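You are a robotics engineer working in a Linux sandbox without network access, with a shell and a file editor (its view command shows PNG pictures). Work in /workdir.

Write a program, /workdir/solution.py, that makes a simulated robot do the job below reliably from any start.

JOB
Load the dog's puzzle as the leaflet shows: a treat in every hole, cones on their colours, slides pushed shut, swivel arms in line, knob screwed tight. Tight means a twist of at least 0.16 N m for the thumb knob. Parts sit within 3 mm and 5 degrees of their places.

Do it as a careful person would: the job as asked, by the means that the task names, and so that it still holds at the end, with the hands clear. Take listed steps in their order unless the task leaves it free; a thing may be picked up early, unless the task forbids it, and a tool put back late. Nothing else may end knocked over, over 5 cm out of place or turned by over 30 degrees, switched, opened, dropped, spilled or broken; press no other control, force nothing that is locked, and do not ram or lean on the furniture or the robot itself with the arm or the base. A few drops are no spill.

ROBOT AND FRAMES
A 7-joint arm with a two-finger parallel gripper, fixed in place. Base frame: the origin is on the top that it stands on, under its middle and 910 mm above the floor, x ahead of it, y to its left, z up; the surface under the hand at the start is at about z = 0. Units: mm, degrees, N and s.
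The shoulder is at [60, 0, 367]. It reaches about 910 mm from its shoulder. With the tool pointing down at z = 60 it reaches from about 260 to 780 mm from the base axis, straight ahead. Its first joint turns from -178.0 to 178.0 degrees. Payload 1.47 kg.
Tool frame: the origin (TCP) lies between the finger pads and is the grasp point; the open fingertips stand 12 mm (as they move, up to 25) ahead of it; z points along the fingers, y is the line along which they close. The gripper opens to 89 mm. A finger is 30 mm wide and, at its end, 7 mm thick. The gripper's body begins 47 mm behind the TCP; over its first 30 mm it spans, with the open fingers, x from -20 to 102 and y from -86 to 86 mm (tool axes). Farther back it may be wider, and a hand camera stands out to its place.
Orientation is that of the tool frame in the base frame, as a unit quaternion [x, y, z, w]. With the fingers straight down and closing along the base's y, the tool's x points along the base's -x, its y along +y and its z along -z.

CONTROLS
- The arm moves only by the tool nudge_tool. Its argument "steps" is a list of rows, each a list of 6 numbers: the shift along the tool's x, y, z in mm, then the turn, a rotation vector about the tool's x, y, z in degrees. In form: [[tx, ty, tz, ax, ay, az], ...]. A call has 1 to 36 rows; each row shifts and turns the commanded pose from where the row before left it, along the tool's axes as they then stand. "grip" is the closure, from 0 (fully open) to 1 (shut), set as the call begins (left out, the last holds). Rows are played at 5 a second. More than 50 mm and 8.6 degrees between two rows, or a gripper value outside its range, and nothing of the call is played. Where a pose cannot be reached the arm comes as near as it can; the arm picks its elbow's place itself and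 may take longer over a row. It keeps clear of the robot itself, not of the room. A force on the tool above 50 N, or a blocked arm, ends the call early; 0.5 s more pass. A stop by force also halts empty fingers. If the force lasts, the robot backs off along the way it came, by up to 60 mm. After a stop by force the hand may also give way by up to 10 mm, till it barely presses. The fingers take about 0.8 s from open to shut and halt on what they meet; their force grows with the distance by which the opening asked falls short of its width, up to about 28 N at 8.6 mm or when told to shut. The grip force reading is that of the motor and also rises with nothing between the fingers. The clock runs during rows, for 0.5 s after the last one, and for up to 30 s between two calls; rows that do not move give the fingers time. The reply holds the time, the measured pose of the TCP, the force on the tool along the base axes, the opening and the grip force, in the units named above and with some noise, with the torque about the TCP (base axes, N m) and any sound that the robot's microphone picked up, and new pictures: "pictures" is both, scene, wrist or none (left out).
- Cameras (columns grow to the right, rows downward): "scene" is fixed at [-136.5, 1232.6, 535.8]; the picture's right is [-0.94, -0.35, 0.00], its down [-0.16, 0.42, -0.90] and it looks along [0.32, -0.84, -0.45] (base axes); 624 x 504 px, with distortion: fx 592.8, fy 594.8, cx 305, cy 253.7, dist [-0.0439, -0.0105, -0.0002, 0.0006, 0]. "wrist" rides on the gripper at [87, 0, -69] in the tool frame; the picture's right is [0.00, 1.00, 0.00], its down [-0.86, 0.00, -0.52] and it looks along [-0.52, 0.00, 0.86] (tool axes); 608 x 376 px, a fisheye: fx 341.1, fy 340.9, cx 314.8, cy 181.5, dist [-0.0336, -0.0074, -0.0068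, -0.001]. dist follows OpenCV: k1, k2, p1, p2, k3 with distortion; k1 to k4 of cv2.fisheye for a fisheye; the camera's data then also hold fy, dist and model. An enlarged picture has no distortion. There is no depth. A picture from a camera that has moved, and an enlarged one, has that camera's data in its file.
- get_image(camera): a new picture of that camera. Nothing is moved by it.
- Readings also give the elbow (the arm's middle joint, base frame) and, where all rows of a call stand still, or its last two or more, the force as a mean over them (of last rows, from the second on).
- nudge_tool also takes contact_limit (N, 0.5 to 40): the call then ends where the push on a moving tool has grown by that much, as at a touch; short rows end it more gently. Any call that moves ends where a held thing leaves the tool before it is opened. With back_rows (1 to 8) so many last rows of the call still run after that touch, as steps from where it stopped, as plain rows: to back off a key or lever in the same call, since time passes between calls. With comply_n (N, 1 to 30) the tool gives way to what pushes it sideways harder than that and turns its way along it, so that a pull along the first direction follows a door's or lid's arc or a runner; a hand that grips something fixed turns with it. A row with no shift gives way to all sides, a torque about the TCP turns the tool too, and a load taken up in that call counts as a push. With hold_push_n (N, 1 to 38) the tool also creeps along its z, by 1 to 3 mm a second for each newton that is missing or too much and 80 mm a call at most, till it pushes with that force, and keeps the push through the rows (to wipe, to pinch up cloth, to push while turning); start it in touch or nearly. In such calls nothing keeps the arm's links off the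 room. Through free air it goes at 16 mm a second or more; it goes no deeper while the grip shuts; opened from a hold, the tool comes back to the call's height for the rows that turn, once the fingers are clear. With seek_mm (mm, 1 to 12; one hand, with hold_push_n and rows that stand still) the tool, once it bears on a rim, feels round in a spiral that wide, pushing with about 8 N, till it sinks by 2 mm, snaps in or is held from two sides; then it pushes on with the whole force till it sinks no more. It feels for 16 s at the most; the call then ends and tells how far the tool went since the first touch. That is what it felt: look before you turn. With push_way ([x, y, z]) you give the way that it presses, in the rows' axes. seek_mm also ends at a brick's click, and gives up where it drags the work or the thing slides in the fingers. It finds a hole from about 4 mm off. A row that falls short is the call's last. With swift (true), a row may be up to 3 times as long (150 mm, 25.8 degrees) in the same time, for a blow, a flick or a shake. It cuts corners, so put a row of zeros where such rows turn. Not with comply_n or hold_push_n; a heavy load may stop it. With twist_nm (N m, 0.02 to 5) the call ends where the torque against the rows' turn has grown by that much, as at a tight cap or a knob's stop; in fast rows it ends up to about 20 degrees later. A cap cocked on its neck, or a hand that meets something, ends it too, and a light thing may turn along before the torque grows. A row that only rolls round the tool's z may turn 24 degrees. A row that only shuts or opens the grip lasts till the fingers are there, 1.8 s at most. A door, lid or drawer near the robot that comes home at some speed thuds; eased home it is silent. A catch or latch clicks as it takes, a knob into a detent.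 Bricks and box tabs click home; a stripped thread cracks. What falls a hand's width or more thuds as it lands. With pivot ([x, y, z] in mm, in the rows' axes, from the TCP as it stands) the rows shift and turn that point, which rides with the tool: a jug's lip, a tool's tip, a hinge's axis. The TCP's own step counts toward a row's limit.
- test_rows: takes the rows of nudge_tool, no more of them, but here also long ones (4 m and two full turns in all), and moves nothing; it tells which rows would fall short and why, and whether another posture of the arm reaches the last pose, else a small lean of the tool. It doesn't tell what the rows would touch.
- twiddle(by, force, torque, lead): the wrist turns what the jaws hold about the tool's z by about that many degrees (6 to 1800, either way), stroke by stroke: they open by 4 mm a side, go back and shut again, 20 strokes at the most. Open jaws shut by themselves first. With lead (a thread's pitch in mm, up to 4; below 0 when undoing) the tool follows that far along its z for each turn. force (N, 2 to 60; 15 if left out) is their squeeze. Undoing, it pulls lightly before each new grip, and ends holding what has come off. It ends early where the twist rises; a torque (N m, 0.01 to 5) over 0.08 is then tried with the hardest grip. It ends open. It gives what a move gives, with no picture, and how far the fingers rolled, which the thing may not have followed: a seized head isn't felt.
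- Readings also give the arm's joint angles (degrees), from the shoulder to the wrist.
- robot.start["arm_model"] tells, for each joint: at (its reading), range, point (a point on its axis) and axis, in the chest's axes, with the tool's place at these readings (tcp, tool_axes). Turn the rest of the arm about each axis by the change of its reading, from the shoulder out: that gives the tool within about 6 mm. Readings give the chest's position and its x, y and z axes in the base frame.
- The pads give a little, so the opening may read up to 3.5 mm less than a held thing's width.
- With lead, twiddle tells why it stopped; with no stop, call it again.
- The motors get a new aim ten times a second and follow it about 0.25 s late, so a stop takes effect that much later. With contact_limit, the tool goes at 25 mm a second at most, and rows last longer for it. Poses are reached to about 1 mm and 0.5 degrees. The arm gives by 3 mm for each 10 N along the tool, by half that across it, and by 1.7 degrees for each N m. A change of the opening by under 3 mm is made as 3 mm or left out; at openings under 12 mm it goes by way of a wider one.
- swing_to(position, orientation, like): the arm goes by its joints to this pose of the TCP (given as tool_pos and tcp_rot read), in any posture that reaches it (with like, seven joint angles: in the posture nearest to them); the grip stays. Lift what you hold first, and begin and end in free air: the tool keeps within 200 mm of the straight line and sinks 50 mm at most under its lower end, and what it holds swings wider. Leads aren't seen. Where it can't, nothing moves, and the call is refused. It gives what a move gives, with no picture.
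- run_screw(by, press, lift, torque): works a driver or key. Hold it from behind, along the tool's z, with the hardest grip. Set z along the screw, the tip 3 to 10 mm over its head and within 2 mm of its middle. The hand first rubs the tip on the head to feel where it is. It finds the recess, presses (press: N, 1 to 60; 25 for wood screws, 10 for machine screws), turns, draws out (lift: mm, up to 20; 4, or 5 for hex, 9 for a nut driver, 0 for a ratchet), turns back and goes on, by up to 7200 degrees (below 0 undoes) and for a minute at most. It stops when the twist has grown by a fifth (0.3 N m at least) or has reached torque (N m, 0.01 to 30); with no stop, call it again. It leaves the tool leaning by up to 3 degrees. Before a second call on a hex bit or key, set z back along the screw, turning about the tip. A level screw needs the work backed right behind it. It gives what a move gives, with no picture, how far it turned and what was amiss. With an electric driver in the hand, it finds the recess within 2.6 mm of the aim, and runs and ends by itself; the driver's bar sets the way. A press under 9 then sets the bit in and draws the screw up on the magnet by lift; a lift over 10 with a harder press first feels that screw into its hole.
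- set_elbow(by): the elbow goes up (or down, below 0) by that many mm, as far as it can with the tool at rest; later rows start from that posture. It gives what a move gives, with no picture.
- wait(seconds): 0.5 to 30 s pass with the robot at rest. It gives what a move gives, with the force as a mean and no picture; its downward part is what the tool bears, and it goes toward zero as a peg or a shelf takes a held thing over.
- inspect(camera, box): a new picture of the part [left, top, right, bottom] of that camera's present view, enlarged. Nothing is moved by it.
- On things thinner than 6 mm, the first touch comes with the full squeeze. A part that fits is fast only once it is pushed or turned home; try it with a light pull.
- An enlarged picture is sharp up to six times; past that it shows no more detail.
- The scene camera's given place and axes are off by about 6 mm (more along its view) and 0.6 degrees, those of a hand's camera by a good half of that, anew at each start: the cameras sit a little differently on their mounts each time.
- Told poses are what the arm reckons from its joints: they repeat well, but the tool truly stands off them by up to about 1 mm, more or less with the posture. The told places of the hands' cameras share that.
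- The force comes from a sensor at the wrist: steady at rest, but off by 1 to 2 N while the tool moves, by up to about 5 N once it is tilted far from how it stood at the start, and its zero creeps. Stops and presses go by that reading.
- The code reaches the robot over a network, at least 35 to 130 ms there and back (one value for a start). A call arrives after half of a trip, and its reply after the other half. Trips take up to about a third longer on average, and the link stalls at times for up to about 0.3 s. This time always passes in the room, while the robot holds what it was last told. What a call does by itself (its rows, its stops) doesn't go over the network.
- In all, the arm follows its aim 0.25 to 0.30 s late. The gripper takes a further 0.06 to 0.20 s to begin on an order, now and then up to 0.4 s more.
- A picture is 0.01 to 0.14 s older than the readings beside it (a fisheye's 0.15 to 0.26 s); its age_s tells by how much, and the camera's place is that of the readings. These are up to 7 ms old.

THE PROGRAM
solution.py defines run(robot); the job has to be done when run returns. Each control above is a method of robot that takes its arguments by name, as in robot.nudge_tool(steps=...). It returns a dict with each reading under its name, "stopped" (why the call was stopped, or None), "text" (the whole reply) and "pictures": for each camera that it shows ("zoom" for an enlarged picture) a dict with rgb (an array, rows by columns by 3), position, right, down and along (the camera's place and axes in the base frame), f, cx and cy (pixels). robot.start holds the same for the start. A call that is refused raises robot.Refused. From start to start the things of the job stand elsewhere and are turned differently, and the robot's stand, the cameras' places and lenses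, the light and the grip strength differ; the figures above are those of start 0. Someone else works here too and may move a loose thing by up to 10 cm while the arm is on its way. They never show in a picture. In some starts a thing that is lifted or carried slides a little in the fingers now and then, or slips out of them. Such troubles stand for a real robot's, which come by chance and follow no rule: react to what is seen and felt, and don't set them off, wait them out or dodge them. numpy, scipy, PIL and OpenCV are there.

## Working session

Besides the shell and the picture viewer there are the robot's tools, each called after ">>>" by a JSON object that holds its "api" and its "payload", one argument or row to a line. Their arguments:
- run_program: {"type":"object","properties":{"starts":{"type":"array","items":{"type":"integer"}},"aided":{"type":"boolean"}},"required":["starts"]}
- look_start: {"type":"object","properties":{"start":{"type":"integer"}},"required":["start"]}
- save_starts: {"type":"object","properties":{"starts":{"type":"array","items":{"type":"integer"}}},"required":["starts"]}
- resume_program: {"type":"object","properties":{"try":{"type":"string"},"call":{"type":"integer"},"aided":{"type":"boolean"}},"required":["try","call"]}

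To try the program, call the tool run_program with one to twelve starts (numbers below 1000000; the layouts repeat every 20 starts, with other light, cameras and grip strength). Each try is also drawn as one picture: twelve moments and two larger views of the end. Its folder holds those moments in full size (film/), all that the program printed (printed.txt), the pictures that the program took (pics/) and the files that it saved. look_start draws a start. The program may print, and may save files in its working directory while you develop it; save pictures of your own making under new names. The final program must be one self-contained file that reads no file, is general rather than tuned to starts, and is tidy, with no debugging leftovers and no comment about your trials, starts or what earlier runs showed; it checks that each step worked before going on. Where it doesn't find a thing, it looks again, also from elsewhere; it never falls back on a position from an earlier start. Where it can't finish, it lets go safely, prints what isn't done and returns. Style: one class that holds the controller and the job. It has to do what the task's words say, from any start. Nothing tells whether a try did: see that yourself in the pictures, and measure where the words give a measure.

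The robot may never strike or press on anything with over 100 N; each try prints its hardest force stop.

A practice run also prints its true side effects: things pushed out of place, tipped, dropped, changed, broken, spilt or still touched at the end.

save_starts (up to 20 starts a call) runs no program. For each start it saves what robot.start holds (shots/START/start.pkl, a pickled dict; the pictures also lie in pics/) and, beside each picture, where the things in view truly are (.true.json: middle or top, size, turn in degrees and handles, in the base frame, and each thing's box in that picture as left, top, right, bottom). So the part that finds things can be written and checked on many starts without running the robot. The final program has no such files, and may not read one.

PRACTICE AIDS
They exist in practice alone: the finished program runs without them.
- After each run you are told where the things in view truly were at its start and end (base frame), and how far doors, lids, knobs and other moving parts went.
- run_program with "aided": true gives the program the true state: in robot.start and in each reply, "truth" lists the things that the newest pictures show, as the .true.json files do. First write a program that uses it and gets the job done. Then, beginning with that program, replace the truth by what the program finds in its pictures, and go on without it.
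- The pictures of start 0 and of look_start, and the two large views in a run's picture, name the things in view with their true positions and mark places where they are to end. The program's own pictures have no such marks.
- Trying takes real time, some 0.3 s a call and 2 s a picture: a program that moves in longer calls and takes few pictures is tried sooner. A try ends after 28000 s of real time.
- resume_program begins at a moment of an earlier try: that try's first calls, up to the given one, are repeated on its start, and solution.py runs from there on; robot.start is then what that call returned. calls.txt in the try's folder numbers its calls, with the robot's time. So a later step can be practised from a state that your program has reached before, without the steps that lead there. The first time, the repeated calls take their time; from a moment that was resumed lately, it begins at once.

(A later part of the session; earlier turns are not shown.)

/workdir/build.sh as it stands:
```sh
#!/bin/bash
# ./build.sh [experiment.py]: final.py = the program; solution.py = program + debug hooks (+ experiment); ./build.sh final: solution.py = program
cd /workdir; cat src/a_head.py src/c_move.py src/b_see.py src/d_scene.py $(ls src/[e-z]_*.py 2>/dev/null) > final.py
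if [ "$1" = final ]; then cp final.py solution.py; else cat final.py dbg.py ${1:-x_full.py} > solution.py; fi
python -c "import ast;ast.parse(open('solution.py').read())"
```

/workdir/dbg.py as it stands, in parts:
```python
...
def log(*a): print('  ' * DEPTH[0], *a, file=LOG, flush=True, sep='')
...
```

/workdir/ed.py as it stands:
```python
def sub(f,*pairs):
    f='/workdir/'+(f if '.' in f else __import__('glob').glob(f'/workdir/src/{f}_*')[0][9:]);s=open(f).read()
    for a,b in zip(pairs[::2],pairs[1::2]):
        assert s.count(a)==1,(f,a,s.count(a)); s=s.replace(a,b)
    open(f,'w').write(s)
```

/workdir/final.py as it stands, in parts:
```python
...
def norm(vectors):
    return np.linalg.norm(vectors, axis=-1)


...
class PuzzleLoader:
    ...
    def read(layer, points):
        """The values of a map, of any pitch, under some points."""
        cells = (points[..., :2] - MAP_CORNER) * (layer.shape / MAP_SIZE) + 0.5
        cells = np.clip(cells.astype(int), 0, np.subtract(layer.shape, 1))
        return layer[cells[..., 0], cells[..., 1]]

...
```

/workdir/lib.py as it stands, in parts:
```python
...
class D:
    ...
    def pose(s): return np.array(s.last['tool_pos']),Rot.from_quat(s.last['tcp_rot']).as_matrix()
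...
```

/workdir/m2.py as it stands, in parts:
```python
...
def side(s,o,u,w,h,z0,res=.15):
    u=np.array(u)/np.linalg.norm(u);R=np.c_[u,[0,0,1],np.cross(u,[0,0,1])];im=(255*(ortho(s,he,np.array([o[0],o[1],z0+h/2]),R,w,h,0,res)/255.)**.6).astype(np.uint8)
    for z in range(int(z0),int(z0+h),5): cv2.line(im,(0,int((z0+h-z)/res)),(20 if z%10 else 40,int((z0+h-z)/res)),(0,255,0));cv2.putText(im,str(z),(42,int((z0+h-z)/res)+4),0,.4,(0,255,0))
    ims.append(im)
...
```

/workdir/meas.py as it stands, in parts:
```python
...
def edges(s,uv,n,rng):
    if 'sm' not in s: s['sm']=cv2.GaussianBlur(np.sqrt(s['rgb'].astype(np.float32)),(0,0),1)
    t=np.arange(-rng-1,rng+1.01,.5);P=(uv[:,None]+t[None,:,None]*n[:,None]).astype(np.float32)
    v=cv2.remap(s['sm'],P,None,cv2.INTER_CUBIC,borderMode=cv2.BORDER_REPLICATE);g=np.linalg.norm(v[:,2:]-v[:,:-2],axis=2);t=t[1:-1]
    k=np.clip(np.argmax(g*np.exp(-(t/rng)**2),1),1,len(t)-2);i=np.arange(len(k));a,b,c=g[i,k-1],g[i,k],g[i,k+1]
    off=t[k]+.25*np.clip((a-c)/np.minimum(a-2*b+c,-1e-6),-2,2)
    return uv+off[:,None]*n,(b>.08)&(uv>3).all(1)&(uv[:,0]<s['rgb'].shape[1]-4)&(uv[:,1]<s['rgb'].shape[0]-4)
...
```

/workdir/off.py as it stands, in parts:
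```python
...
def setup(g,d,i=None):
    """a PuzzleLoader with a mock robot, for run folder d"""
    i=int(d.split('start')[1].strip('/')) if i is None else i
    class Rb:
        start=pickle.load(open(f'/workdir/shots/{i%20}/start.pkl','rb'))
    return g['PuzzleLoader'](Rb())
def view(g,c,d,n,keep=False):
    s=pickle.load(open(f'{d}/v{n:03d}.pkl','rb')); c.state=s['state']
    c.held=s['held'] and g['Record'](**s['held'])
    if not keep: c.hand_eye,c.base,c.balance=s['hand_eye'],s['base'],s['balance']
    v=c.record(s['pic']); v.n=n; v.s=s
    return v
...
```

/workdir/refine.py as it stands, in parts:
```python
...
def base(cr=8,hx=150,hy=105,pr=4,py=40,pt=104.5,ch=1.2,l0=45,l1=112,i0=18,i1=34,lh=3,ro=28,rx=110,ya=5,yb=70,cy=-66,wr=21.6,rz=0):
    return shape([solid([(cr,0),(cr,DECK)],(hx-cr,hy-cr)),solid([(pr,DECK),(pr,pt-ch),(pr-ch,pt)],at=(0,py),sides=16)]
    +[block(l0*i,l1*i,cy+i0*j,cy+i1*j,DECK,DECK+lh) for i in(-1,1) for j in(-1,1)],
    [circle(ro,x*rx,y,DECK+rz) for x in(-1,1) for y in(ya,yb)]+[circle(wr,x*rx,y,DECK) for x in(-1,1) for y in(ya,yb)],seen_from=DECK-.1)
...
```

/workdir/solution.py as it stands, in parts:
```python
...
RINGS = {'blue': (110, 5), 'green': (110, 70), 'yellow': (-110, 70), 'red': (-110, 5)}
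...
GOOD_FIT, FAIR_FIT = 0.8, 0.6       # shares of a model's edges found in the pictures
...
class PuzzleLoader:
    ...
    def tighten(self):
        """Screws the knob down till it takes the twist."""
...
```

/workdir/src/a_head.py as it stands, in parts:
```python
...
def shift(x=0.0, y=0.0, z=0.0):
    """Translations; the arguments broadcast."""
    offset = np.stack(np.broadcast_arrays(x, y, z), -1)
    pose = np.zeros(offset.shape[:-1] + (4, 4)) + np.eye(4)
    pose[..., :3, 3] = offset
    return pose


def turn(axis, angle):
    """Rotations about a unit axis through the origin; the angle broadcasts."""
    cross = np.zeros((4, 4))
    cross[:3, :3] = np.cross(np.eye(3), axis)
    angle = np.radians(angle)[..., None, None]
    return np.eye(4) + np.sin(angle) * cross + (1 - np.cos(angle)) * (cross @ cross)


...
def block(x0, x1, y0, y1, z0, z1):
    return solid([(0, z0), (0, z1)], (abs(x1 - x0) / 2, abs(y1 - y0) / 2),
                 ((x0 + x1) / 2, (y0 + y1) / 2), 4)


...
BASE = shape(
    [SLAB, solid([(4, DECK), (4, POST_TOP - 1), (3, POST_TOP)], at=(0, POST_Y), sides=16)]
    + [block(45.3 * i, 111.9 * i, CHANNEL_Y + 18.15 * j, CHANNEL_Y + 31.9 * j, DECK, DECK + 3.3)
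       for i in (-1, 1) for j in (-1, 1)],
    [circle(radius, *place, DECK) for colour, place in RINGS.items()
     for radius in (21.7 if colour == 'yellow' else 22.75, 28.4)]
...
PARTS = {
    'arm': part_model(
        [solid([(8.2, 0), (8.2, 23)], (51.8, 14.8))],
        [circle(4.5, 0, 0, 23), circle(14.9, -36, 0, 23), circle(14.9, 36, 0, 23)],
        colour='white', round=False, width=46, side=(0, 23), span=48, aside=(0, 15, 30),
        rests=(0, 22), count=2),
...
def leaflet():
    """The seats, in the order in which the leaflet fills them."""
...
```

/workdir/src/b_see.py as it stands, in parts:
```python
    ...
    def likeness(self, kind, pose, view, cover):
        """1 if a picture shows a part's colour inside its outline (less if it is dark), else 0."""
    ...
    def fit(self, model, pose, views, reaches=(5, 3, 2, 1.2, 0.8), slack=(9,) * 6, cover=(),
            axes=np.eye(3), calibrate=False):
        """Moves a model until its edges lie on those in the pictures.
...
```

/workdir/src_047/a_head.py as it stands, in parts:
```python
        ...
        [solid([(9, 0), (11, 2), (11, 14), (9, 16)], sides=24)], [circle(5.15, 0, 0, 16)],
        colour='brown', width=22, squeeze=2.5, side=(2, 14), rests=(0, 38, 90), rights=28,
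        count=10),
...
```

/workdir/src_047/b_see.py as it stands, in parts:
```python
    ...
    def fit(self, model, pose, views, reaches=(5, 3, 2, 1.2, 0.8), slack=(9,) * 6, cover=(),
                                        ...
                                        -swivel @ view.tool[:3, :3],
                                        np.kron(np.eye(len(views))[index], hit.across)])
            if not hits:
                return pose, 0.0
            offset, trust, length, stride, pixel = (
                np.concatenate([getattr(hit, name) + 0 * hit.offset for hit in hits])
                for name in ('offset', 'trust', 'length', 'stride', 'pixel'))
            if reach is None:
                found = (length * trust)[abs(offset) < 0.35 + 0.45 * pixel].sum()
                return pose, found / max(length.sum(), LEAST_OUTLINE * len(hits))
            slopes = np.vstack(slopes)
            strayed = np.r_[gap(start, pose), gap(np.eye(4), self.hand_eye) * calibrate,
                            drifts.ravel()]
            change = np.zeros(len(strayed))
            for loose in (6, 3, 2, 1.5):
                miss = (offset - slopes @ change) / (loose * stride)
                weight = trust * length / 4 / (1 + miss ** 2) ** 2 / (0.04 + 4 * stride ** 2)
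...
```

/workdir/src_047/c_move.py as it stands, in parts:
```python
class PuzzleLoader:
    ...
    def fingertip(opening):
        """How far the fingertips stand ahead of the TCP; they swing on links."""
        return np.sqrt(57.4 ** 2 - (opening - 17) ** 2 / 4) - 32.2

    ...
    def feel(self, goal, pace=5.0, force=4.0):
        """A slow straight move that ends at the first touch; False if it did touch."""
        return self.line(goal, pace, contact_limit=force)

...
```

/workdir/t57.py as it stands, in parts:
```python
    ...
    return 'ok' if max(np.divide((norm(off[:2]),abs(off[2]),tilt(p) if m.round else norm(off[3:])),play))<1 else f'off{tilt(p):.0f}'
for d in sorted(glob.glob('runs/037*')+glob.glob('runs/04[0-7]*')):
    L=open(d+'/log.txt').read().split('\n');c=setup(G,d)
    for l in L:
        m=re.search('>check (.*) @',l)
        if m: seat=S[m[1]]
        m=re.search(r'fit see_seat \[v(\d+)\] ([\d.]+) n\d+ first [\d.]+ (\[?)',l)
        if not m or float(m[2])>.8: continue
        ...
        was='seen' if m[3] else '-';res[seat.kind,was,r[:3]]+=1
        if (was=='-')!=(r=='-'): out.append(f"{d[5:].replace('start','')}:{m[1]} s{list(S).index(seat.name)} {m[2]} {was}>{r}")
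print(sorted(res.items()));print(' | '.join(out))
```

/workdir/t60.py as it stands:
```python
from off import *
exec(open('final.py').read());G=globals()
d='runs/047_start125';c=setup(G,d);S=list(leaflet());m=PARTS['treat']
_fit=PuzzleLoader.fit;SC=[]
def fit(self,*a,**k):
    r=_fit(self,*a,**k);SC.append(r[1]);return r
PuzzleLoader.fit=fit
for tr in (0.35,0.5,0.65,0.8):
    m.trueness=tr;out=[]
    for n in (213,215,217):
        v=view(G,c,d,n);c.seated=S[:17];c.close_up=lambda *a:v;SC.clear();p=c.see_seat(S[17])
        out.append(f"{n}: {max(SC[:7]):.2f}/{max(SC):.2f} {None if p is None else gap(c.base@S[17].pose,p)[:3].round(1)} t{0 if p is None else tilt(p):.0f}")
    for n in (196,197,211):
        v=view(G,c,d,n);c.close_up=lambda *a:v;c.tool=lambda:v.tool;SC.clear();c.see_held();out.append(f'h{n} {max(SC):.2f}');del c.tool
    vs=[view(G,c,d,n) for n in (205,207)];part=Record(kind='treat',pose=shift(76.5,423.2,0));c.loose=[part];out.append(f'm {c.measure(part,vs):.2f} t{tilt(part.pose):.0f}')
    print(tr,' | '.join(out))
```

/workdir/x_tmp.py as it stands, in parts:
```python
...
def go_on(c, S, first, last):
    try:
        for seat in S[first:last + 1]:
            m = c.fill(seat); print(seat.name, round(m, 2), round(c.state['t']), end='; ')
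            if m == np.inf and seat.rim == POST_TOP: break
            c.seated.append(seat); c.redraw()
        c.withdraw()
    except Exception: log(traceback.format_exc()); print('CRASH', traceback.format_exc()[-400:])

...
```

```bash
cd /workdir && sed -i "s/pose=shift(76.5,423.2,0))/pose=shift(76.5,423.2,0),merit=2,misses=0)/" t60.py && python t60.py; python show.py 040_start52 73:s4 && cp pics/a.png pics/b.png; python show.py 042_start103 28:s0 55:s1 87:s3 89:s3
```

```text
0.35 213: 0.54/0.60 None t0 | 215: 0.55/0.70 None t0 | 217: 0.50/0.76 None t0 | h196 0.65 | h197 0.65 | h211 0.76 | m 0.63 t0
0.5 213: 0.61/0.73 [-0.8  4.3  0. ] t1 | 215: 0.68/0.85 [-4.4 11.2  2.7] t37 | 217: 0.61/0.86 [-4.5  5.4  2.8] t11 | h196 0.74 | h197 0.77 | h211 0.82 | m 0.70 t0
0.65 213: 0.70/0.85 [-0.8  4.3  0. ] t1 | 215: 0.74/0.85 [-4.4 11.2  2.7] t37 | 217: 0.71/0.89 [-4.5  5.4  2.8] t11 | h196 0.78 | h197 0.85 | h211 0.90 | m 0.75 t0
0.8 213: 0.72/0.88 [-1.4  7.6  3. ] t10 | 215: 0.77/0.89 [-4.4 11.2  2.7] t37 | 217: 0.87/0.87 [-0.6  3.9 -0.4] t0 | h196 0.82 | h197 0.90 | h211 0.95 | m 0.82 t0
```

View /workdir/pics/a.png

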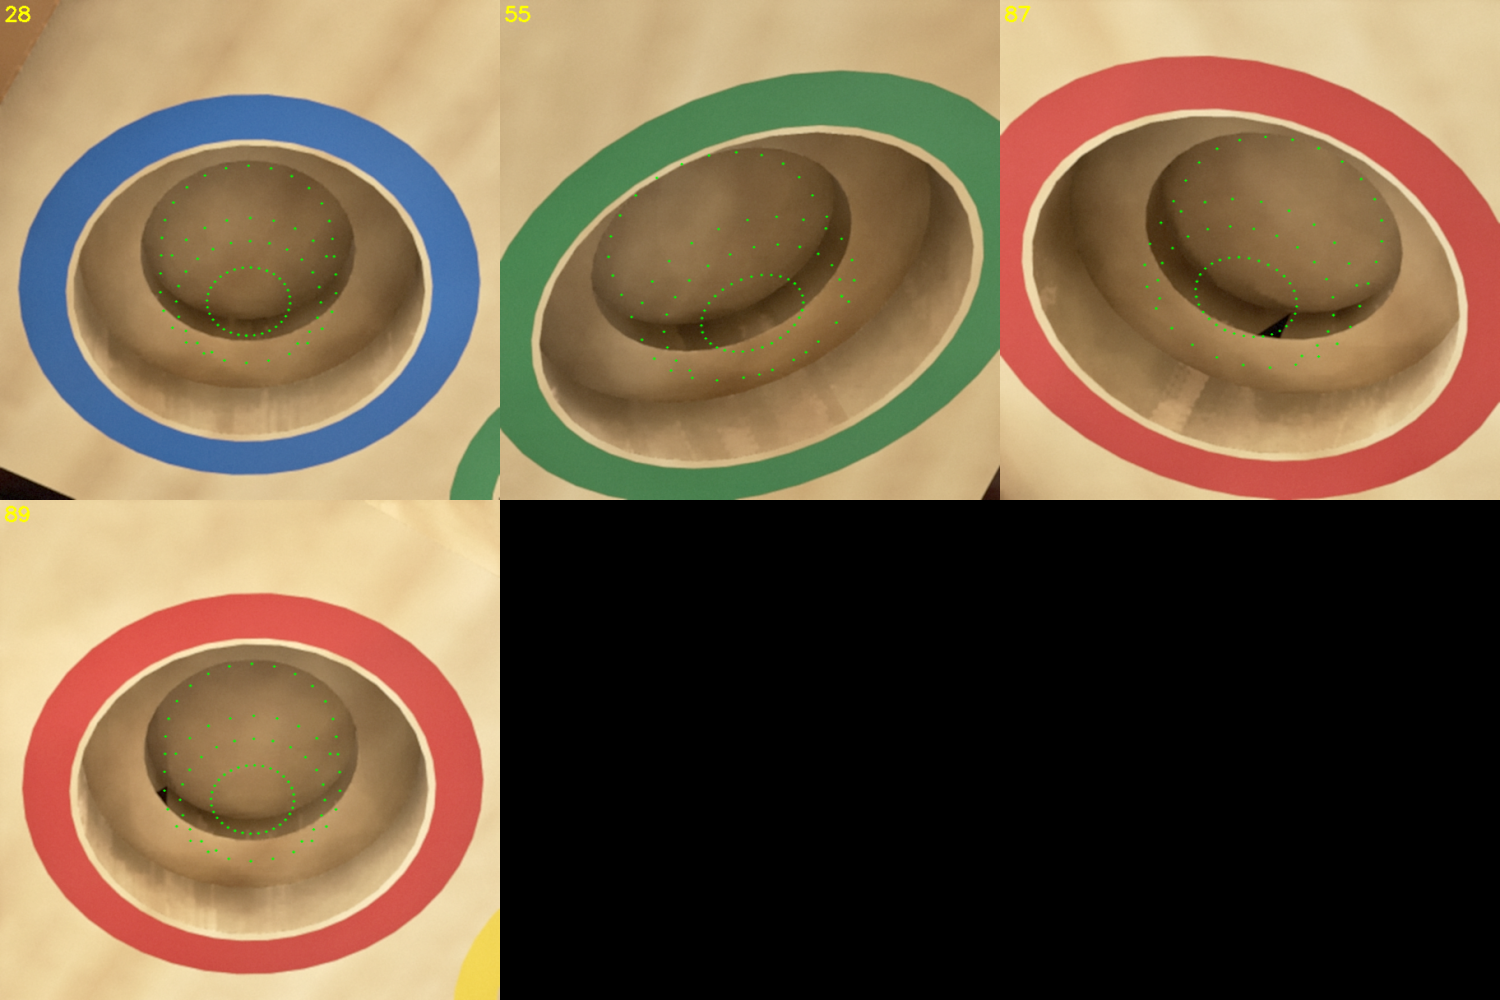

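```bash
cd /workdir && cp src_047/b_see.py src/b_see.py && cp src_047/a_head.py src/a_head.py && sed -i 's/width=22, squeeze=2.5/width=22, squeeze=2.1/' src/a_head.py && ./build.sh && cat > t61.py <<'E'
from off import *
import re,collections
src=open('final.py').read().replace('abs(offset) < 0.35 + 0.45','abs(offset) < TOL[0] + 0.45');TOL=[0.35]
exec(src);G=globals()
S={s.name:s for s in leaflet()};T=PARTS['treat']
def oval(k):
    e=T.edges.copy();e[:,1]*=k;return Record(**{**vars(T),'edges':e})
def score(c,seat,v,model,tol,yaws):
    TOL[0]=tol;pose=c.base@seat.pose
    sunk=min(seat.rim-seat.pose[2,3],14)-1.5
    cover=[(pose,block(-70,70,-70,70,-30,sunk))]+[(c.base,b) for b in BASE.solids[1:]]
    best=0,pose
    for p in [pose,*(pose@s@shift(x=3)@np.linalg.inv(s) for s in turn(Z,np.arange(0,360,60)))]:
        for y in yaws:
            f,s=c.fit(model,p@turn(Z,y),[v],(4,3,2,1.2,.8,.6),slack=(4,4,2,2,2,6),cover=cover)
            s*=c.likeness('treat',f,v,cover)
            if s>best[0]: best=s,f
    return best[0]
rows=collections.defaultdict(list)
for d in sorted(glob.glob('runs/037*')+glob.glob('runs/04[0127]*')):
    if d[5:].replace('start','') in('042_106','042_107'): continue
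    L=open(d+'/log.txt').read().split('\n');c=setup(G,d)
    for l in L:
        m=re.search('>check (.*) @',l)
        if m: seat=S[m[1]]
        m=re.search(r'fit see_seat \[v(\d+)\] ([\d.]+) n\d+ first [\d.]+ (\[?)',l)
        if not m or seat.kind!='treat' or float(m[2])>.8: continue
        v=view(G,c,d,int(m[1]));tag=f"{d[5:].replace('start','')}:{m[1]}"
        r=[score(c,seat,v,T,.35,[0]),score(c,seat,v,T,.55,[0]),score(c,seat,v,oval(.92),.35,[0,45,90,135])]
        rows['seen' if m[3] or tag in('047_125:213','047_125:215','047_125:217') else 'empty'].append((tag,r))
for k,v in rows.items():
    a=np.array([r for _,r in v]);print(k,len(v),'max',a.max(0).round(2),'q90',np.quantile(a,.9,axis=0).round(2))
    print(' | '.join(f'{t} {r[0]:.2f} {r[1]:.2f} {r[2]:.2f}' for t,r in v if k=='seen' or max(r)>.58))
E
time python t61.py
```

```text
seen 20 max [0.8  0.88 0.95] q90 [0.79 0.87 0.86]
037_45:78 0.72 0.75 0.74 | 037_45:161 0.79 0.85 0.84 | 037_45:254 0.69 0.77 0.95 | 037_51:59 0.69 0.84 0.87 | 040_55:206 0.67 0.74 0.68 | 040_63:80 0.66 0.76 0.71 | 041_61:177 0.78 0.86 0.85 | 041_73:39 0.77 0.81 0.58 | 041_79:172 0.74 0.78 0.82 | 041_88:165 0.79 0.88 0.75 | 041_88:175 0.58 0.76 0.80 | 042_102:371 0.80 0.85 0.85 | 042_105:38 0.80 0.80 0.58 | 042_105:218 0.76 0.86 0.86 | 047_120:272 0.69 0.80 0.73 | 047_124:189 0.78 0.88 0.71 | 047_124:199 0.76 0.86 0.72 | 047_125:213 0.54 0.63 0.73 | 047_125:215 0.55 0.70 0.63 | 047_125:217 0.51 0.61 0.74
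empty 121 max [0.54 0.72 0.83] q90 [0.34 0.42 0.37]
042_103:55 0.47 0.63 0.52 | 042_105:68 0.54 0.72 0.83
real	1m19.538s
user	1m15.040s
sys	0m0.336s
```

```bash
cd /workdir && python show.py 042_start105 68:s4 70:s4 72:s4; grep -n "see_seat \[v\(68\|70\|72\)\]" -A2 runs/042_start105/log.txt | cut -c1-140 | grep -v see_base
```

```text
187:    fit see_seat [v68] 0.59 n31 first 0.47 
190:    fit see_seat [v70] 0.91 n8 first 0.58 [-1.2  4.4  2.9  8.9 -1.2  0.3]
191-  <check -> {kind=treat pose=<[202.5 269.4  10.9] y-89.6 t9.0> merit=2.00 misfit=0.90} (1.0)
192-<fill -> 0.90 (9.5)
```

View /workdir/pics/a.png

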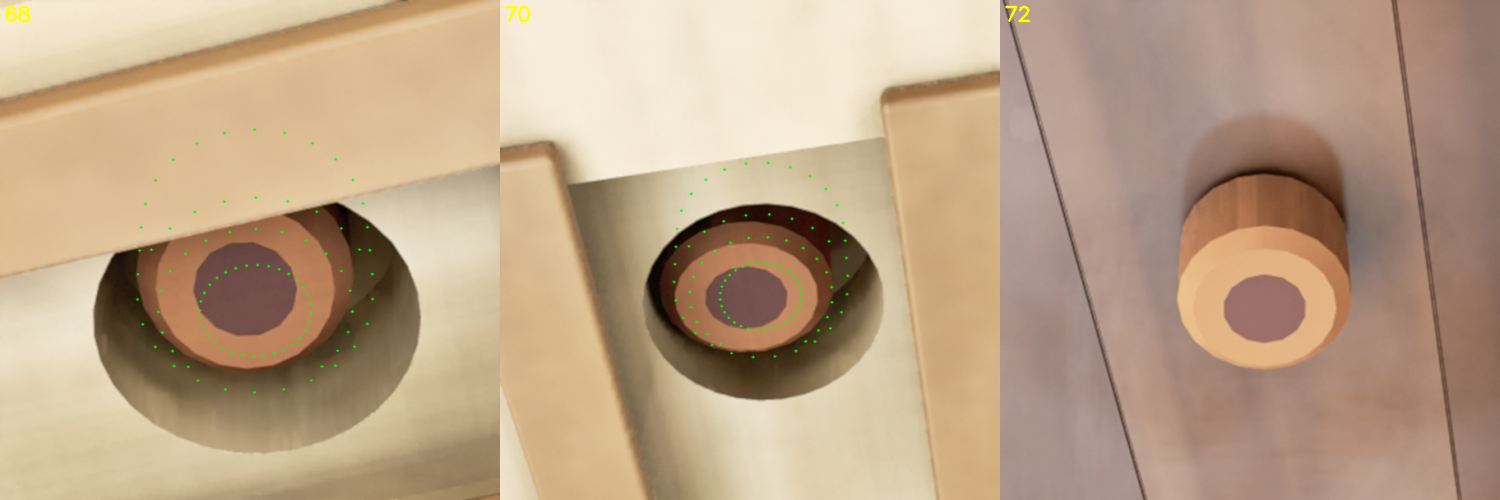

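```bash
cd /workdir && python - <<'E'
from ed import sub
sub('a', '''        rests=(0, 18, 90, 122), rights=15) for colour in RINGS},
}

''', '''        rests=(0, 18, 90, 122), rights=15) for colour in RINGS},
}
OVAL_TREAT = Record(solids=PARTS['treat'].solids,       # a soft treat may keep the fingers' dent
                    edges=PARTS['treat'].edges * np.r_[1, 0.92, np.ones(12)])
''')
sub('f', '''        best, sighted = 0.0, None
        for starts, sway, least in ((level, 2, fair), (leaning, 20, GOOD_FIT)):
            for start in starts:
                found, score = self.fit(model, start, [view], (4, 3, 2, 1.2, 0.8, 0.6),
''', '''        oval = [start @ turn(Z, angle) for start in level for angle in range(0, 180, 45)
                if seat.kind == 'treat']
        best, sighted = 0.0, None
        for form, starts, sway, least in ((model, level, 2, fair), (OVAL_TREAT, oval, 2, fair),
                                          (model, leaning, 20, GOOD_FIT)):
            for start in starts:
                found, score = self.fit(form, start, [view], (4, 3, 2, 1.2, 0.8, 0.6),
''', '''    def tighten(self):
        """Screws the knob down till it takes the twist."""
        for angle''', '''    def tighten(self, seat):
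        """Screws the knob down till it takes the twist, centring the open hand between the runs."""
        model = PARTS[seat.kind]
        grip = self.base @ seat.pose @ shift(z=model.side[0] + 2 + self.fingertip(model.width))
        for angle''', '''            if self.tight:
                break
''', '''            if self.tight:
                break
            self.feel(shift(*(grip - self.aim)[:3, 3]) @ self.aim, 2, 4)
''', "self.tighten()", "self.tighten(seat)")
E
sed -n '/def feel/,/^    def /p' src/c_move.py; ./mkx.sh 047_start124 890 19 'dict()' 'c.strays.clear()'; sed -i 's/print(seat.name, round(m, 2)/print(seat.name, c.tight, round(m, 2)/' solution.py;  sed -i "s/^for tr in .*/for tr in (0.35,):/" t60.py; python t60.py
```

```text
    def feel(self, goal, pace=5.0, force=4.0):
        """A slow straight move that ends at the first touch; False if it did touch."""
        return self.line(goal, pace, contact_limit=force)

    def rise(self, height):
0.35 213: 0.54/0.73 [ 0.   2.6 -1.8] t1 | 215: 0.55/0.70 [ 0.3  2.8 -1.3] t1 | 217: 0.50/0.76 [-0.7  3.7 -0.5] t1 | h196 0.65 | h197 0.65 | h211 0.76 | m 0.63 t0
```

>>> {"api": "resume_program", "payload": {
  "try": "047_start124",
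  "call": 886
}}

```text
start 124: the program ran to its end; ended at 1591 s after 52 calls; force stops 0; side effects: none; picture: runs/051_start124/film.png
truly, at the start (base frame, mm): dog puzzle base middle [261.0, -136.0, 52.0], turned -138.0 degrees; dog treat middle [557.0, 283.0, 18.0], turned 32.0 degrees; dog treat middle [500.0, 87.0, 18.0], turned -161.0 degrees; dog treat middle [421.0, 334.0, 8.0], turned 146.0 degrees; dog treat middle [582.0, 193.0, 18.0], turned -163.0 degrees; dog treat middle [385.0, 100.0, 8.0], turned -15.0 degrees; dog treat middle [451.0, 124.0, 18.0], turned -158.0 degrees; dog treat middle [751.0, 61.0, 8.0], turned -8.0 degrees; dog treat middle [393.0, 207.0, 8.0], turned -88.0 degrees; dog treat middle [715.0, 136.0, 18.0], turned 138.0 degrees; dog treat middle [594.0, -64.0, 8.0], turned 169.0 degrees; red cone middle [435.0, -226.0, 25.0], turned -151.0 degrees; yellow cone middle [624.0, 15.0, 35.0], turned -11.0 degrees; green cone middle [198.0, 124.0, 25.0], turned 116.0 degrees; blue cone middle [510.0, -95.0, 25.0], turned 74.0 degrees; slide cover middle [33.0, -300.0, 24.0], turned -163.0 degrees
truly, at the end (base frame, mm): dog puzzle base middle [261.0, -136.0, 52.0], turned -138.0 degrees; red cone middle [346.0, -66.0, 49.0], turned -132.0 degrees; yellow cone middle [390.0, -114.0, 49.0], turned -10.0 degrees; green cone middle [227.0, -261.0, 49.0], turned 93.0 degrees; blue cone middle [183.0, -213.0, 49.0], turned 72.0 degrees; slide cover middle [276.0, -32.0, 40.0], turned -138.0 degrees; slide cover middle [157.0, -142.0, 40.0], turned 42.0 degrees; swivel arm middle [288.0, -166.0, 46.0], turned -138.0 degrees; swivel arm middle [288.0, -165.0, 69.0], turned -138.0 degrees; swivel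 cover middle [288.0, -166.0, 86.0], turned 42.0 degrees; thumb knob middle [288.0, -166.0, 104.0], turned 64.0 degrees; dog puzzle leaflet middle [592.0, -333.0, 133.0], turned -135.0 degrees; biscuit barrel lid middle [311.0, -594.0, 189.0], turned -165.0 degrees
knob True 0.19 1581;
```

```bash
cd /workdir && grep "twiddle\|nudge.*stopped" runs/051_start124/log.txt | sed 's/.*g=-1.00//' | cut -c1-150; ./build.sh && awk 'length>100' final.py | wc -l; rm -rf src_052; cp -r src src_052
```

```text
 [287.1, -164.7, 128.7] F[1.0, -0.5, -0.1] w29.6 19.7N stopped in row 5: the force on the tool changed by as much as was asked; the commanded pose now
 [287.6, -166.3, 127.9] F[-0.1, 0.3, 0.5] w44.8 0.0N   360.0
 [287.7, -165.9, 124.1] F[0.0, 0.5, 0.4] w44.4 0.0N   720.0
 [287.8, -164.8, 123.6] F[0.1, 0.0, 0.7] w44.4 0.1N   720.0
 [288.1, -165.6, 125.2] F[0.1, 0.2, 0.7] w44.4 0.1N the twist at the wrist rose to the torque asked for  341.0
0
```

>>> {"api": "run_program", "payload": {
  "starts": [126,127,128,129,130,131]
}}

```text
start 126: the program ran to its end; ended at 1571 s after 949 calls; force stops 0; side effects: none; picture: runs/052_start126/film.png
truly, at the start (base frame, mm): dog puzzle base middle [313.0, 128.0, 52.0], turned -89.0 degrees; dog treat middle [42.0, 601.0, 8.0], turned 11.0 degrees; dog treat middle [73.0, 369.0, 8.0], turned -9.0 degrees; dog treat middle [141.0, 741.0, 8.0], turned -29.0 degrees; dog treat middle [77.0, 303.0, 8.0], turned 55.0 degrees; dog treat middle [302.0, 344.0, 8.0], turned -51.0 degrees; dog treat middle [474.0, 354.0, 8.0], turned -142.0 degrees; dog treat middle [263.0, 657.0, 18.0], turned 117.0 degrees; dog treat middle [236.0, 369.0, 8.0], turned -75.0 degrees; dog treat middle [196.0, 580.0,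 18.0], turned -132.0 degrees; dog treat middle [454.0, 292.0, 8.0], turned 68.0 degrees; red cone middle [-2.0, 444.0, 25.0], turned -136.0 degrees; yellow cone middle [288.0, 454.0, 35.0], turned -103.0 degrees; green cone middle [508.0, 594.0, 25.0], turned 113.0 degrees; blue cone middle [426.0, 638.0, 35.0], turned 8.0 degrees; slide cover middle [476.0, -272.0, 14.0], turned 148.0 degrees
truly, at the end (base frame, mm): dog puzzle base middle [312.0, 128.0, 52.0], turned -89.0 degrees; red cone middle [315.0, 238.0, 49.0], turned -140.0 degrees; yellow cone middle [380.0, 240.0, 49.0], turned -100.0 degrees; green cone middle [384.0, 19.0, 49.0], turned 116.0 degrees; blue cone middle [321.0, 18.0, 49.0], turned 5.0 degrees; slide cover middle [249.0, 45.0, 40.0], turned 91.0 degrees; slide cover middle [245.0, 207.0, 40.0], turned 91.0 degrees; swivel arm middle [352.0, 129.0, 46.0], turned -89.0 degrees; swivel arm middle [352.0, 129.0, 69.0], turned -89.0 degrees; swivel cover middle [353.0, 129.0, 86.0], turned -89.0 degrees; thumb knob middle [352.0, 129.0, 104.0], turned 96.0 degrees; dog puzzle leaflet middle [642.0, 234.0, 133.0], turned -86.0 degrees
The puzzle is loaded.
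1570.6 s 949 calls 153 cpu {'straight': 180, 'glide': 101, 'swing': 344}

start 127: the program ran to its end; ended at 1688 s after 1008 calls; force stops 0; side effects: none; picture: runs/052_start127/film.png
truly, at the start (base frame, mm): dog puzzle base middle [278.0, 145.0, 52.0], turned -80.0 degrees; dog treat middle [566.0, 607.0, 8.0], turned 46.0 degrees; dog treat middle [461.0, 445.0, 8.0], turned 178.0 degrees; dog treat middle [195.0, 619.0, 18.0], turned -83.0 degrees; dog treat middle [44.0, 324.0, 8.0], turned -57.0 degrees; dog treat middle [225.0, 519.0, 18.0], turned -19.0 degrees; dog treat middle [510.0, 523.0, 8.0], turned -29.0 degrees; dog treat middle [209.0, 361.0, 8.0], turned -168.0 degrees; dog treat middle [172.0, 559.0, 18.0], turned 137.0 degrees; dog treat middle [241.0, 642.0, 18.0], turned 110.0 degrees; dog treat middle [8.0, 533.0, 8.0], turned -77.0 degrees; red cone middle [285.0, 360.0, 25.0], turned -153.0 degrees; yellow cone middle [133.0, 743.0, 25.0], turned 67.0 degrees; green cone middle [442.0, 385.0, 25.0], turned -39.0 degrees; blue cone middle [358.0, 405.0, 25.0], turned 148.0 degrees; slide cover middle [246.0, -228.0, 24.0], turned -91.0 degrees
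truly, at the end (base frame, mm): dog puzzle base middle [278.0, 145.0, 52.0], turned -80.0 degrees; red cone middle [263.0, 254.0, 49.0], turned -156.0 degrees; yellow cone middle [327.0, 266.0, 49.0], turned 62.0 degrees; green cone middle [367.0, 49.0, 49.0], turned -35.0 degrees; blue cone middle [302.0, 38.0, 49.0], turned 144.0 degrees; slide cover middle [198.0, 213.0, 40.0], turned -80.0 degrees; slide cover middle [227.0, 53.0, 40.0], turned -80.0 degrees; swivel arm middle [318.0, 152.0, 69.0], turned -80.0 degrees; swivel arm middle [317.0, 153.0, 46.0], turned 100.0 degrees; swivel cover middle [318.0, 152.0, 86.0], turned -80.0 degrees; thumb knob middle [317.0, 152.0, 104.0], turned 168.0 degrees; dog puzzle leaflet middle [616.0, 243.0, 133.0], turned -97.0 degrees
The puzzle is loaded.
1687.8 s 1007 calls 163 cpu {'straight': 189, 'glide': 170, 'swing': 354}

start 128: the program ran to its end; ended at 1845 s after 1123 calls; force stops 0; side effects: none; picture: runs/052_start128/film.png
truly, at the start (base frame, mm): dog puzzle base middle [236.0, -116.0, 52.0], turned -136.0 degrees; dog treat middle [537.0, 405.0, 8.0], turned -24.0 degrees; dog treat middle [463.0, 287.0, 8.0], turned 164.0 degrees; dog treat middle [499.0, 223.0, 18.0], turned 161.0 degrees; dog treat middle [373.0, 46.0, 8.0], turned 149.0 degrees; dog treat middle [440.0, -27.0, 8.0], turned -122.0 degrees; dog treat middle [152.0, 97.0, 8.0], turned 22.0 degrees; dog treat middle [296.0, 120.0, 8.0], turned 102.0 degrees; dog treat middle [656.0, 107.0, 18.0], turned 90.0 degrees; dog treat middle [644.0, 265.0, 8.0], turned -97.0 degrees; dog treat middle [421.0, 74.0, 8.0], turned 99.0 degrees; yellow cone middle [303.0, 231.0, 25.0], turned 55.0 degrees; green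 cone middle [500.0, -77.0, 25.0], turned 43.0 degrees; blue cone middle [694.0, 151.0, 35.0], turned -80.0 degrees; slide cover middle [-31.0, -410.0, 24.0], turned -175.0 degrees; slide cover middle [218.0, -438.0, 14.0], turned 49.0 degrees
truly, at the end (base frame, mm): dog puzzle base middle [267.0, -117.0, 52.0], turned -130.0 degrees; red cone middle [341.0, -36.0, 49.0], turned 52.0 degrees; yellow cone middle [391.0, -77.0, 49.0], turned 50.0 degrees; green cone middle [250.0, -247.0, 49.0], turned 40.0 degrees; blue cone middle [200.0, -205.0, 49.0], turned -79.0 degrees; slide cover middle [165.0, -137.0, 40.0], turned -130.0 degrees; slide cover middle [268.0, -12.0, 40.0], turned -130.0 degrees; swivel arm middle [297.0, -143.0, 69.0], turned 51.0 degrees; swivel arm middle [298.0, -142.0, 46.0], turned -130.0 degrees; swivel cover middle [298.0, -143.0, 86.0], turned 50.0 degrees; thumb knob middle [298.0, -142.0, 104.0], turned -157.0 degrees; dog puzzle leaflet middle [548.0, -290.0, 133.0], turned -145.0 degrees
A part has slipped from the fingers (treat).
The puzzle is loaded.
1844.5 s 1123 calls 185 cpu {'straight': 236, 'glide': 209, 'swing': 361}

start 129: the program ran to its end; ended at 1993 s after 1222 calls; force stops 0; side effects: none; picture: runs/052_start129/film.png
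truly, at the start (base frame, mm): dog puzzle base middle [266.0, 98.0, 52.0], turned -87.0 degrees; dog treat middle [536.0, 486.0, 8.0], turned -3.0 degrees; dog treat middle [172.0, 465.0, 18.0], turned -87.0 degrees; dog treat middle [128.0, 705.0, 8.0], turned 47.0 degrees; dog treat middle [137.0, 304.0, 8.0], turned 130.0 degrees; dog treat middle [107.0, 355.0, 8.0], turned 8.0 degrees; dog treat middle [278.0, 293.0, 8.0], turned -139.0 degrees; dog treat middle [416.0, 87.0, 8.0], turned -76.0 degrees; dog treat middle [208.0, 578.0, 18.0], turned -117.0 degrees; dog treat middle [161.0, 534.0, 18.0], turned -166.0 degrees; dog treat middle [53.0, 648.0, 8.0], turned 28.0 degrees; red cone middle [16.0, 231.0, 25.0], turned -124.0 degrees; yellow cone middle [7.0, 456.0, 25.0], turned -162.0 degrees; green cone middle [39.0, 338.0, 25.0], turned -37.0 degrees; blue cone middle [448.0, 443.0, 21.0], turned 33.0 degrees; slide cover middle [206.0, -350.0, 14.0], turned -29.0 degrees
truly, at the end (base frame, mm): dog puzzle base middle [265.0, 99.0, 52.0], turned -87.0 degrees; red cone middle [265.0, 209.0, 49.0], turned -120.0 degrees; yellow cone middle [330.0, 213.0, 49.0], turned -158.0 degrees; green cone middle [340.0, -8.0, 49.0], turned -96.0 degrees; blue cone middle [274.0, -10.0, 49.0], turned -13.0 degrees; slide cover middle [194.0, 177.0, 40.0], turned 93.0 degrees; slide cover middle [203.0, 15.0, 40.0], turned -87.0 degrees; swivel arm middle [305.0, 101.0, 69.0], turned -87.0 degrees; swivel arm middle [305.0, 101.0, 46.0], turned -87.0 degrees; swivel cover middle [304.0, 101.0, 86.0], turned -88.0 degrees; thumb knob middle [305.0, 101.0, 104.0], turned -40.0 degrees; dog puzzle leaflet middle [579.0, 245.0, 133.0], turned -91.0 degrees
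A part has slipped from the fingers (blue).
A part has slipped from the fingers (lid).
The puzzle is loaded.
1993.0 s 1222 calls 219 cpu {'straight': 223, 'glide': 214, 'swing': 465}

start 130: the program ran to its end; ended at 1609 s after 1041 calls; force stops 0; side effects: none; picture: runs/052_start130/film.png
truly, at the start (base frame, mm): dog puzzle base middle [254.0, 220.0, 52.0], turned -91.0 degrees; dog treat middle [405.0, 618.0, 18.0], turned -27.0 degrees; dog treat middle [306.0, 428.0, 8.0], turned -172.0 degrees; dog treat middle [51.0, 577.0, 8.0], turned -36.0 degrees; dog treat middle [183.0, 782.0, 8.0], turned 159.0 degrees; dog treat middle [353.0, 461.0, 8.0], turned -151.0 degrees; dog treat middle [440.0, 251.0, 8.0], turned -100.0 degrees; dog treat middle [463.0, 469.0, 8.0], turned -168.0 degrees; dog treat middle [180.0, 698.0, 18.0], turned -54.0 degrees; dog treat middle [67.0, 356.0, 8.0], turned 157.0 degrees; dog treat middle [116.0, 628.0, 8.0], turned 179.0 degrees; red cone middle [427.0, 387.0, 25.0], turned 176.0 degrees; yellow cone middle [342.0, 562.0, 35.0], turned -4.0 degrees; green cone middle [275.0, 589.0, 35.0], turned -139.0 degrees; blue cone middle [463.0, 635.0, 30.0], turned -95.0 degrees; slide cover middle [296.0, -151.0, 24.0], turned 143.0 degrees
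truly, at the end (base frame, mm): dog puzzle base middle [254.0, 219.0, 52.0], turned -91.0 degrees; red cone middle [260.0, 329.0, 49.0], turned 177.0 degrees; yellow cone middle [325.0, 328.0, 49.0], turned -10.0 degrees; green cone middle [322.0, 108.0, 49.0], turned -174.0 degrees; blue cone middle [257.0, 110.0, 49.0], turned -7.0 degrees; slide cover middle [188.0, 301.0, 40.0], turned 89.0 degrees; slide cover middle [187.0, 139.0, 40.0], turned 89.0 degrees; swivel arm middle [294.0, 219.0, 46.0], turned -91.0 degrees; swivel arm middle [294.0, 219.0, 69.0], turned -91.0 degrees; swivel cover middle [294.0, 219.0, 86.0], turned 89.0 degrees; thumb knob middle [294.0, 219.0, 104.0], turned -98.0 degrees; dog puzzle leaflet middle [622.0, 316.0, 133.0], turned -84.0 degrees
A part has slipped from the fingers (green).
The puzzle is loaded.
1608.6 s 1041 calls 186 cpu {'straight': 100, 'glide': 149, 'swing': 372}

start 131: the program ran to its end; ended at 1728 s after 981 calls; force stops 0; side effects: none; picture: runs/052_start131/film.png
truly, at the start (base frame, mm): dog puzzle base middle [260.0, 79.0, 52.0], turned -92.0 degrees; dog treat middle [266.0, 654.0, 8.0], turned 43.0 degrees; dog treat middle [261.0, 470.0, 18.0], turned -100.0 degrees; dog treat middle [408.0, 592.0, 18.0], turned -51.0 degrees; dog treat middle [228.0, 275.0, 8.0], turned 44.0 degrees; dog treat middle [243.0, 385.0, 12.0], turned -108.0 degrees; dog treat middle [456.0, 352.0, 8.0], turned -162.0 degrees; dog treat middle [410.0, 214.0, 8.0], turned 119.0 degrees; dog treat middle [320.0, 347.0, 8.0], turned 168.0 degrees; dog treat middle [491.0, 406.0, 8.0], turned -94.0 degrees; dog treat middle [114.0, 643.0, 8.0], turned 37.0 degrees; red cone middle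 [244.0, 715.0, 25.0], turned 155.0 degrees; yellow cone middle [77.0, 359.0, 25.0], turned -69.0 degrees; green cone middle [607.0, 449.0, 25.0], turned -99.0 degrees; blue cone middle [152.0, 330.0, 25.0], turned 168.0 degrees; slide cover middle [234.0, -347.0, 24.0], turned -173.0 degrees
truly, at the end (base frame, mm): dog puzzle base middle [259.0, 79.0, 52.0], turned -92.0 degrees; red cone middle [268.0, 189.0, 49.0], turned -61.0 degrees; yellow cone middle [333.0, 187.0, 49.0], turned -72.0 degrees; green cone middle [326.0, -33.0, 49.0], turned 162.0 degrees; blue cone middle [261.0, -31.0, 49.0], turned 168.0 degrees; slide cover middle [195.0, 162.0, 40.0], turned -92.0 degrees; slide cover middle [190.0, 0.0, 40.0], turned -92.0 degrees; swivel arm middle [300.0, 78.0, 69.0], turned -92.0 degrees; swivel arm middle [300.0, 78.0, 46.0], turned 88.0 degrees; swivel cover middle [300.0, 78.0, 86.0], turned 88.0 degrees; thumb knob middle [299.0, 77.0, 104.0], turned 140.0 degrees; dog puzzle leaflet middle [654.0, 197.0, 133.0], turned -89.0 degrees; biscuit barrel lid middle [640.0, -200.0, 189.0], turned -120.0 degrees
The puzzle is loaded.
1728.1 s 981 calls 164 cpu {'straight': 218, 'glide': 160, 'swing': 362}
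```

```bash
cd /workdir; grep -n -i "start [0-9]\|trial\|debug\|earlier run\|todo\|open(\|pickle\|truth\|import " final.py; python - <<'E'
import ast,re
src=open('/workdir/final.py').read();t=ast.parse(src)
names=[n.name for n in ast.walk(t) if isinstance(n,ast.FunctionDef)]+[x.id for n in t.body if isinstance(n,ast.Assign) for tg in n.targets for x in ast.walk(tg) if isinstance(x,ast.Name)]
print('unused:',[n for n in set(names) if len(re.findall(r'\b'+n+r'\b',src))<2])
print('classes:',[n.name for n in t.body if isinstance(n,ast.ClassDef)], len(src.splitlines()),'lines')
E
python -m pyflakes final.py 2>&1 | head -5; cat > ends.py <<'E'
"""ends.py < pasted 'truly, at the end' lines: worst offsets from the seats."""
import re,sys,numpy as np
for line in sys.stdin:
    items=re.findall(r'([a-z ]+?) middle \[([^\]]*)\], turned (\S+)',line)
    if not items: continue
    P=[(n.strip(),np.array(eval(p)),float(a)) for n,p,a in items]
    _,b,A=P[0];R=np.array([[np.cos(np.radians(A)),np.sin(np.radians(A))],[-np.sin(np.radians(A)),np.cos(np.radians(A))]])
    S={'blue cone':[(110,5,49)],'green cone':[(110,70,49)],'yellow cone':[(-110,70,49)],'red cone':[(-110,5,49)],'slide cover':[(80.3,-66,40),(-80.3,-66,40)],'swivel arm':[(0,40,46),(0,40,69)],'swivel cover':[(0,40,86)],'thumb knob':[(0,40,104)]}
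    d=[];t=[]
    for n,p,a in P[1:]:
        if n in S:
            q=np.r_[R@(p-b)[:2],p[2]];d.append(min(np.linalg.norm(q-s) for s in S[n]))
            if 'cone' not in n and 'knob' not in n: t.append(abs((a-A+90)%180-90))
    print(line[:4],len(d),'parts, worst mm',round(max(d),1),'deg',max(t))
E
```

```text
8:from contextlib import suppress
9:from itertools import islice, product
10:from types import SimpleNamespace as Record
12:import cv2
13:import numpy as np
14:from scipy import ndimage
15:from scipy.spatial.transform import Rotation
unused: ['__init__']
classes: ['PuzzleLoader'] 2002 lines
python3.13: No module named pyflakes
```

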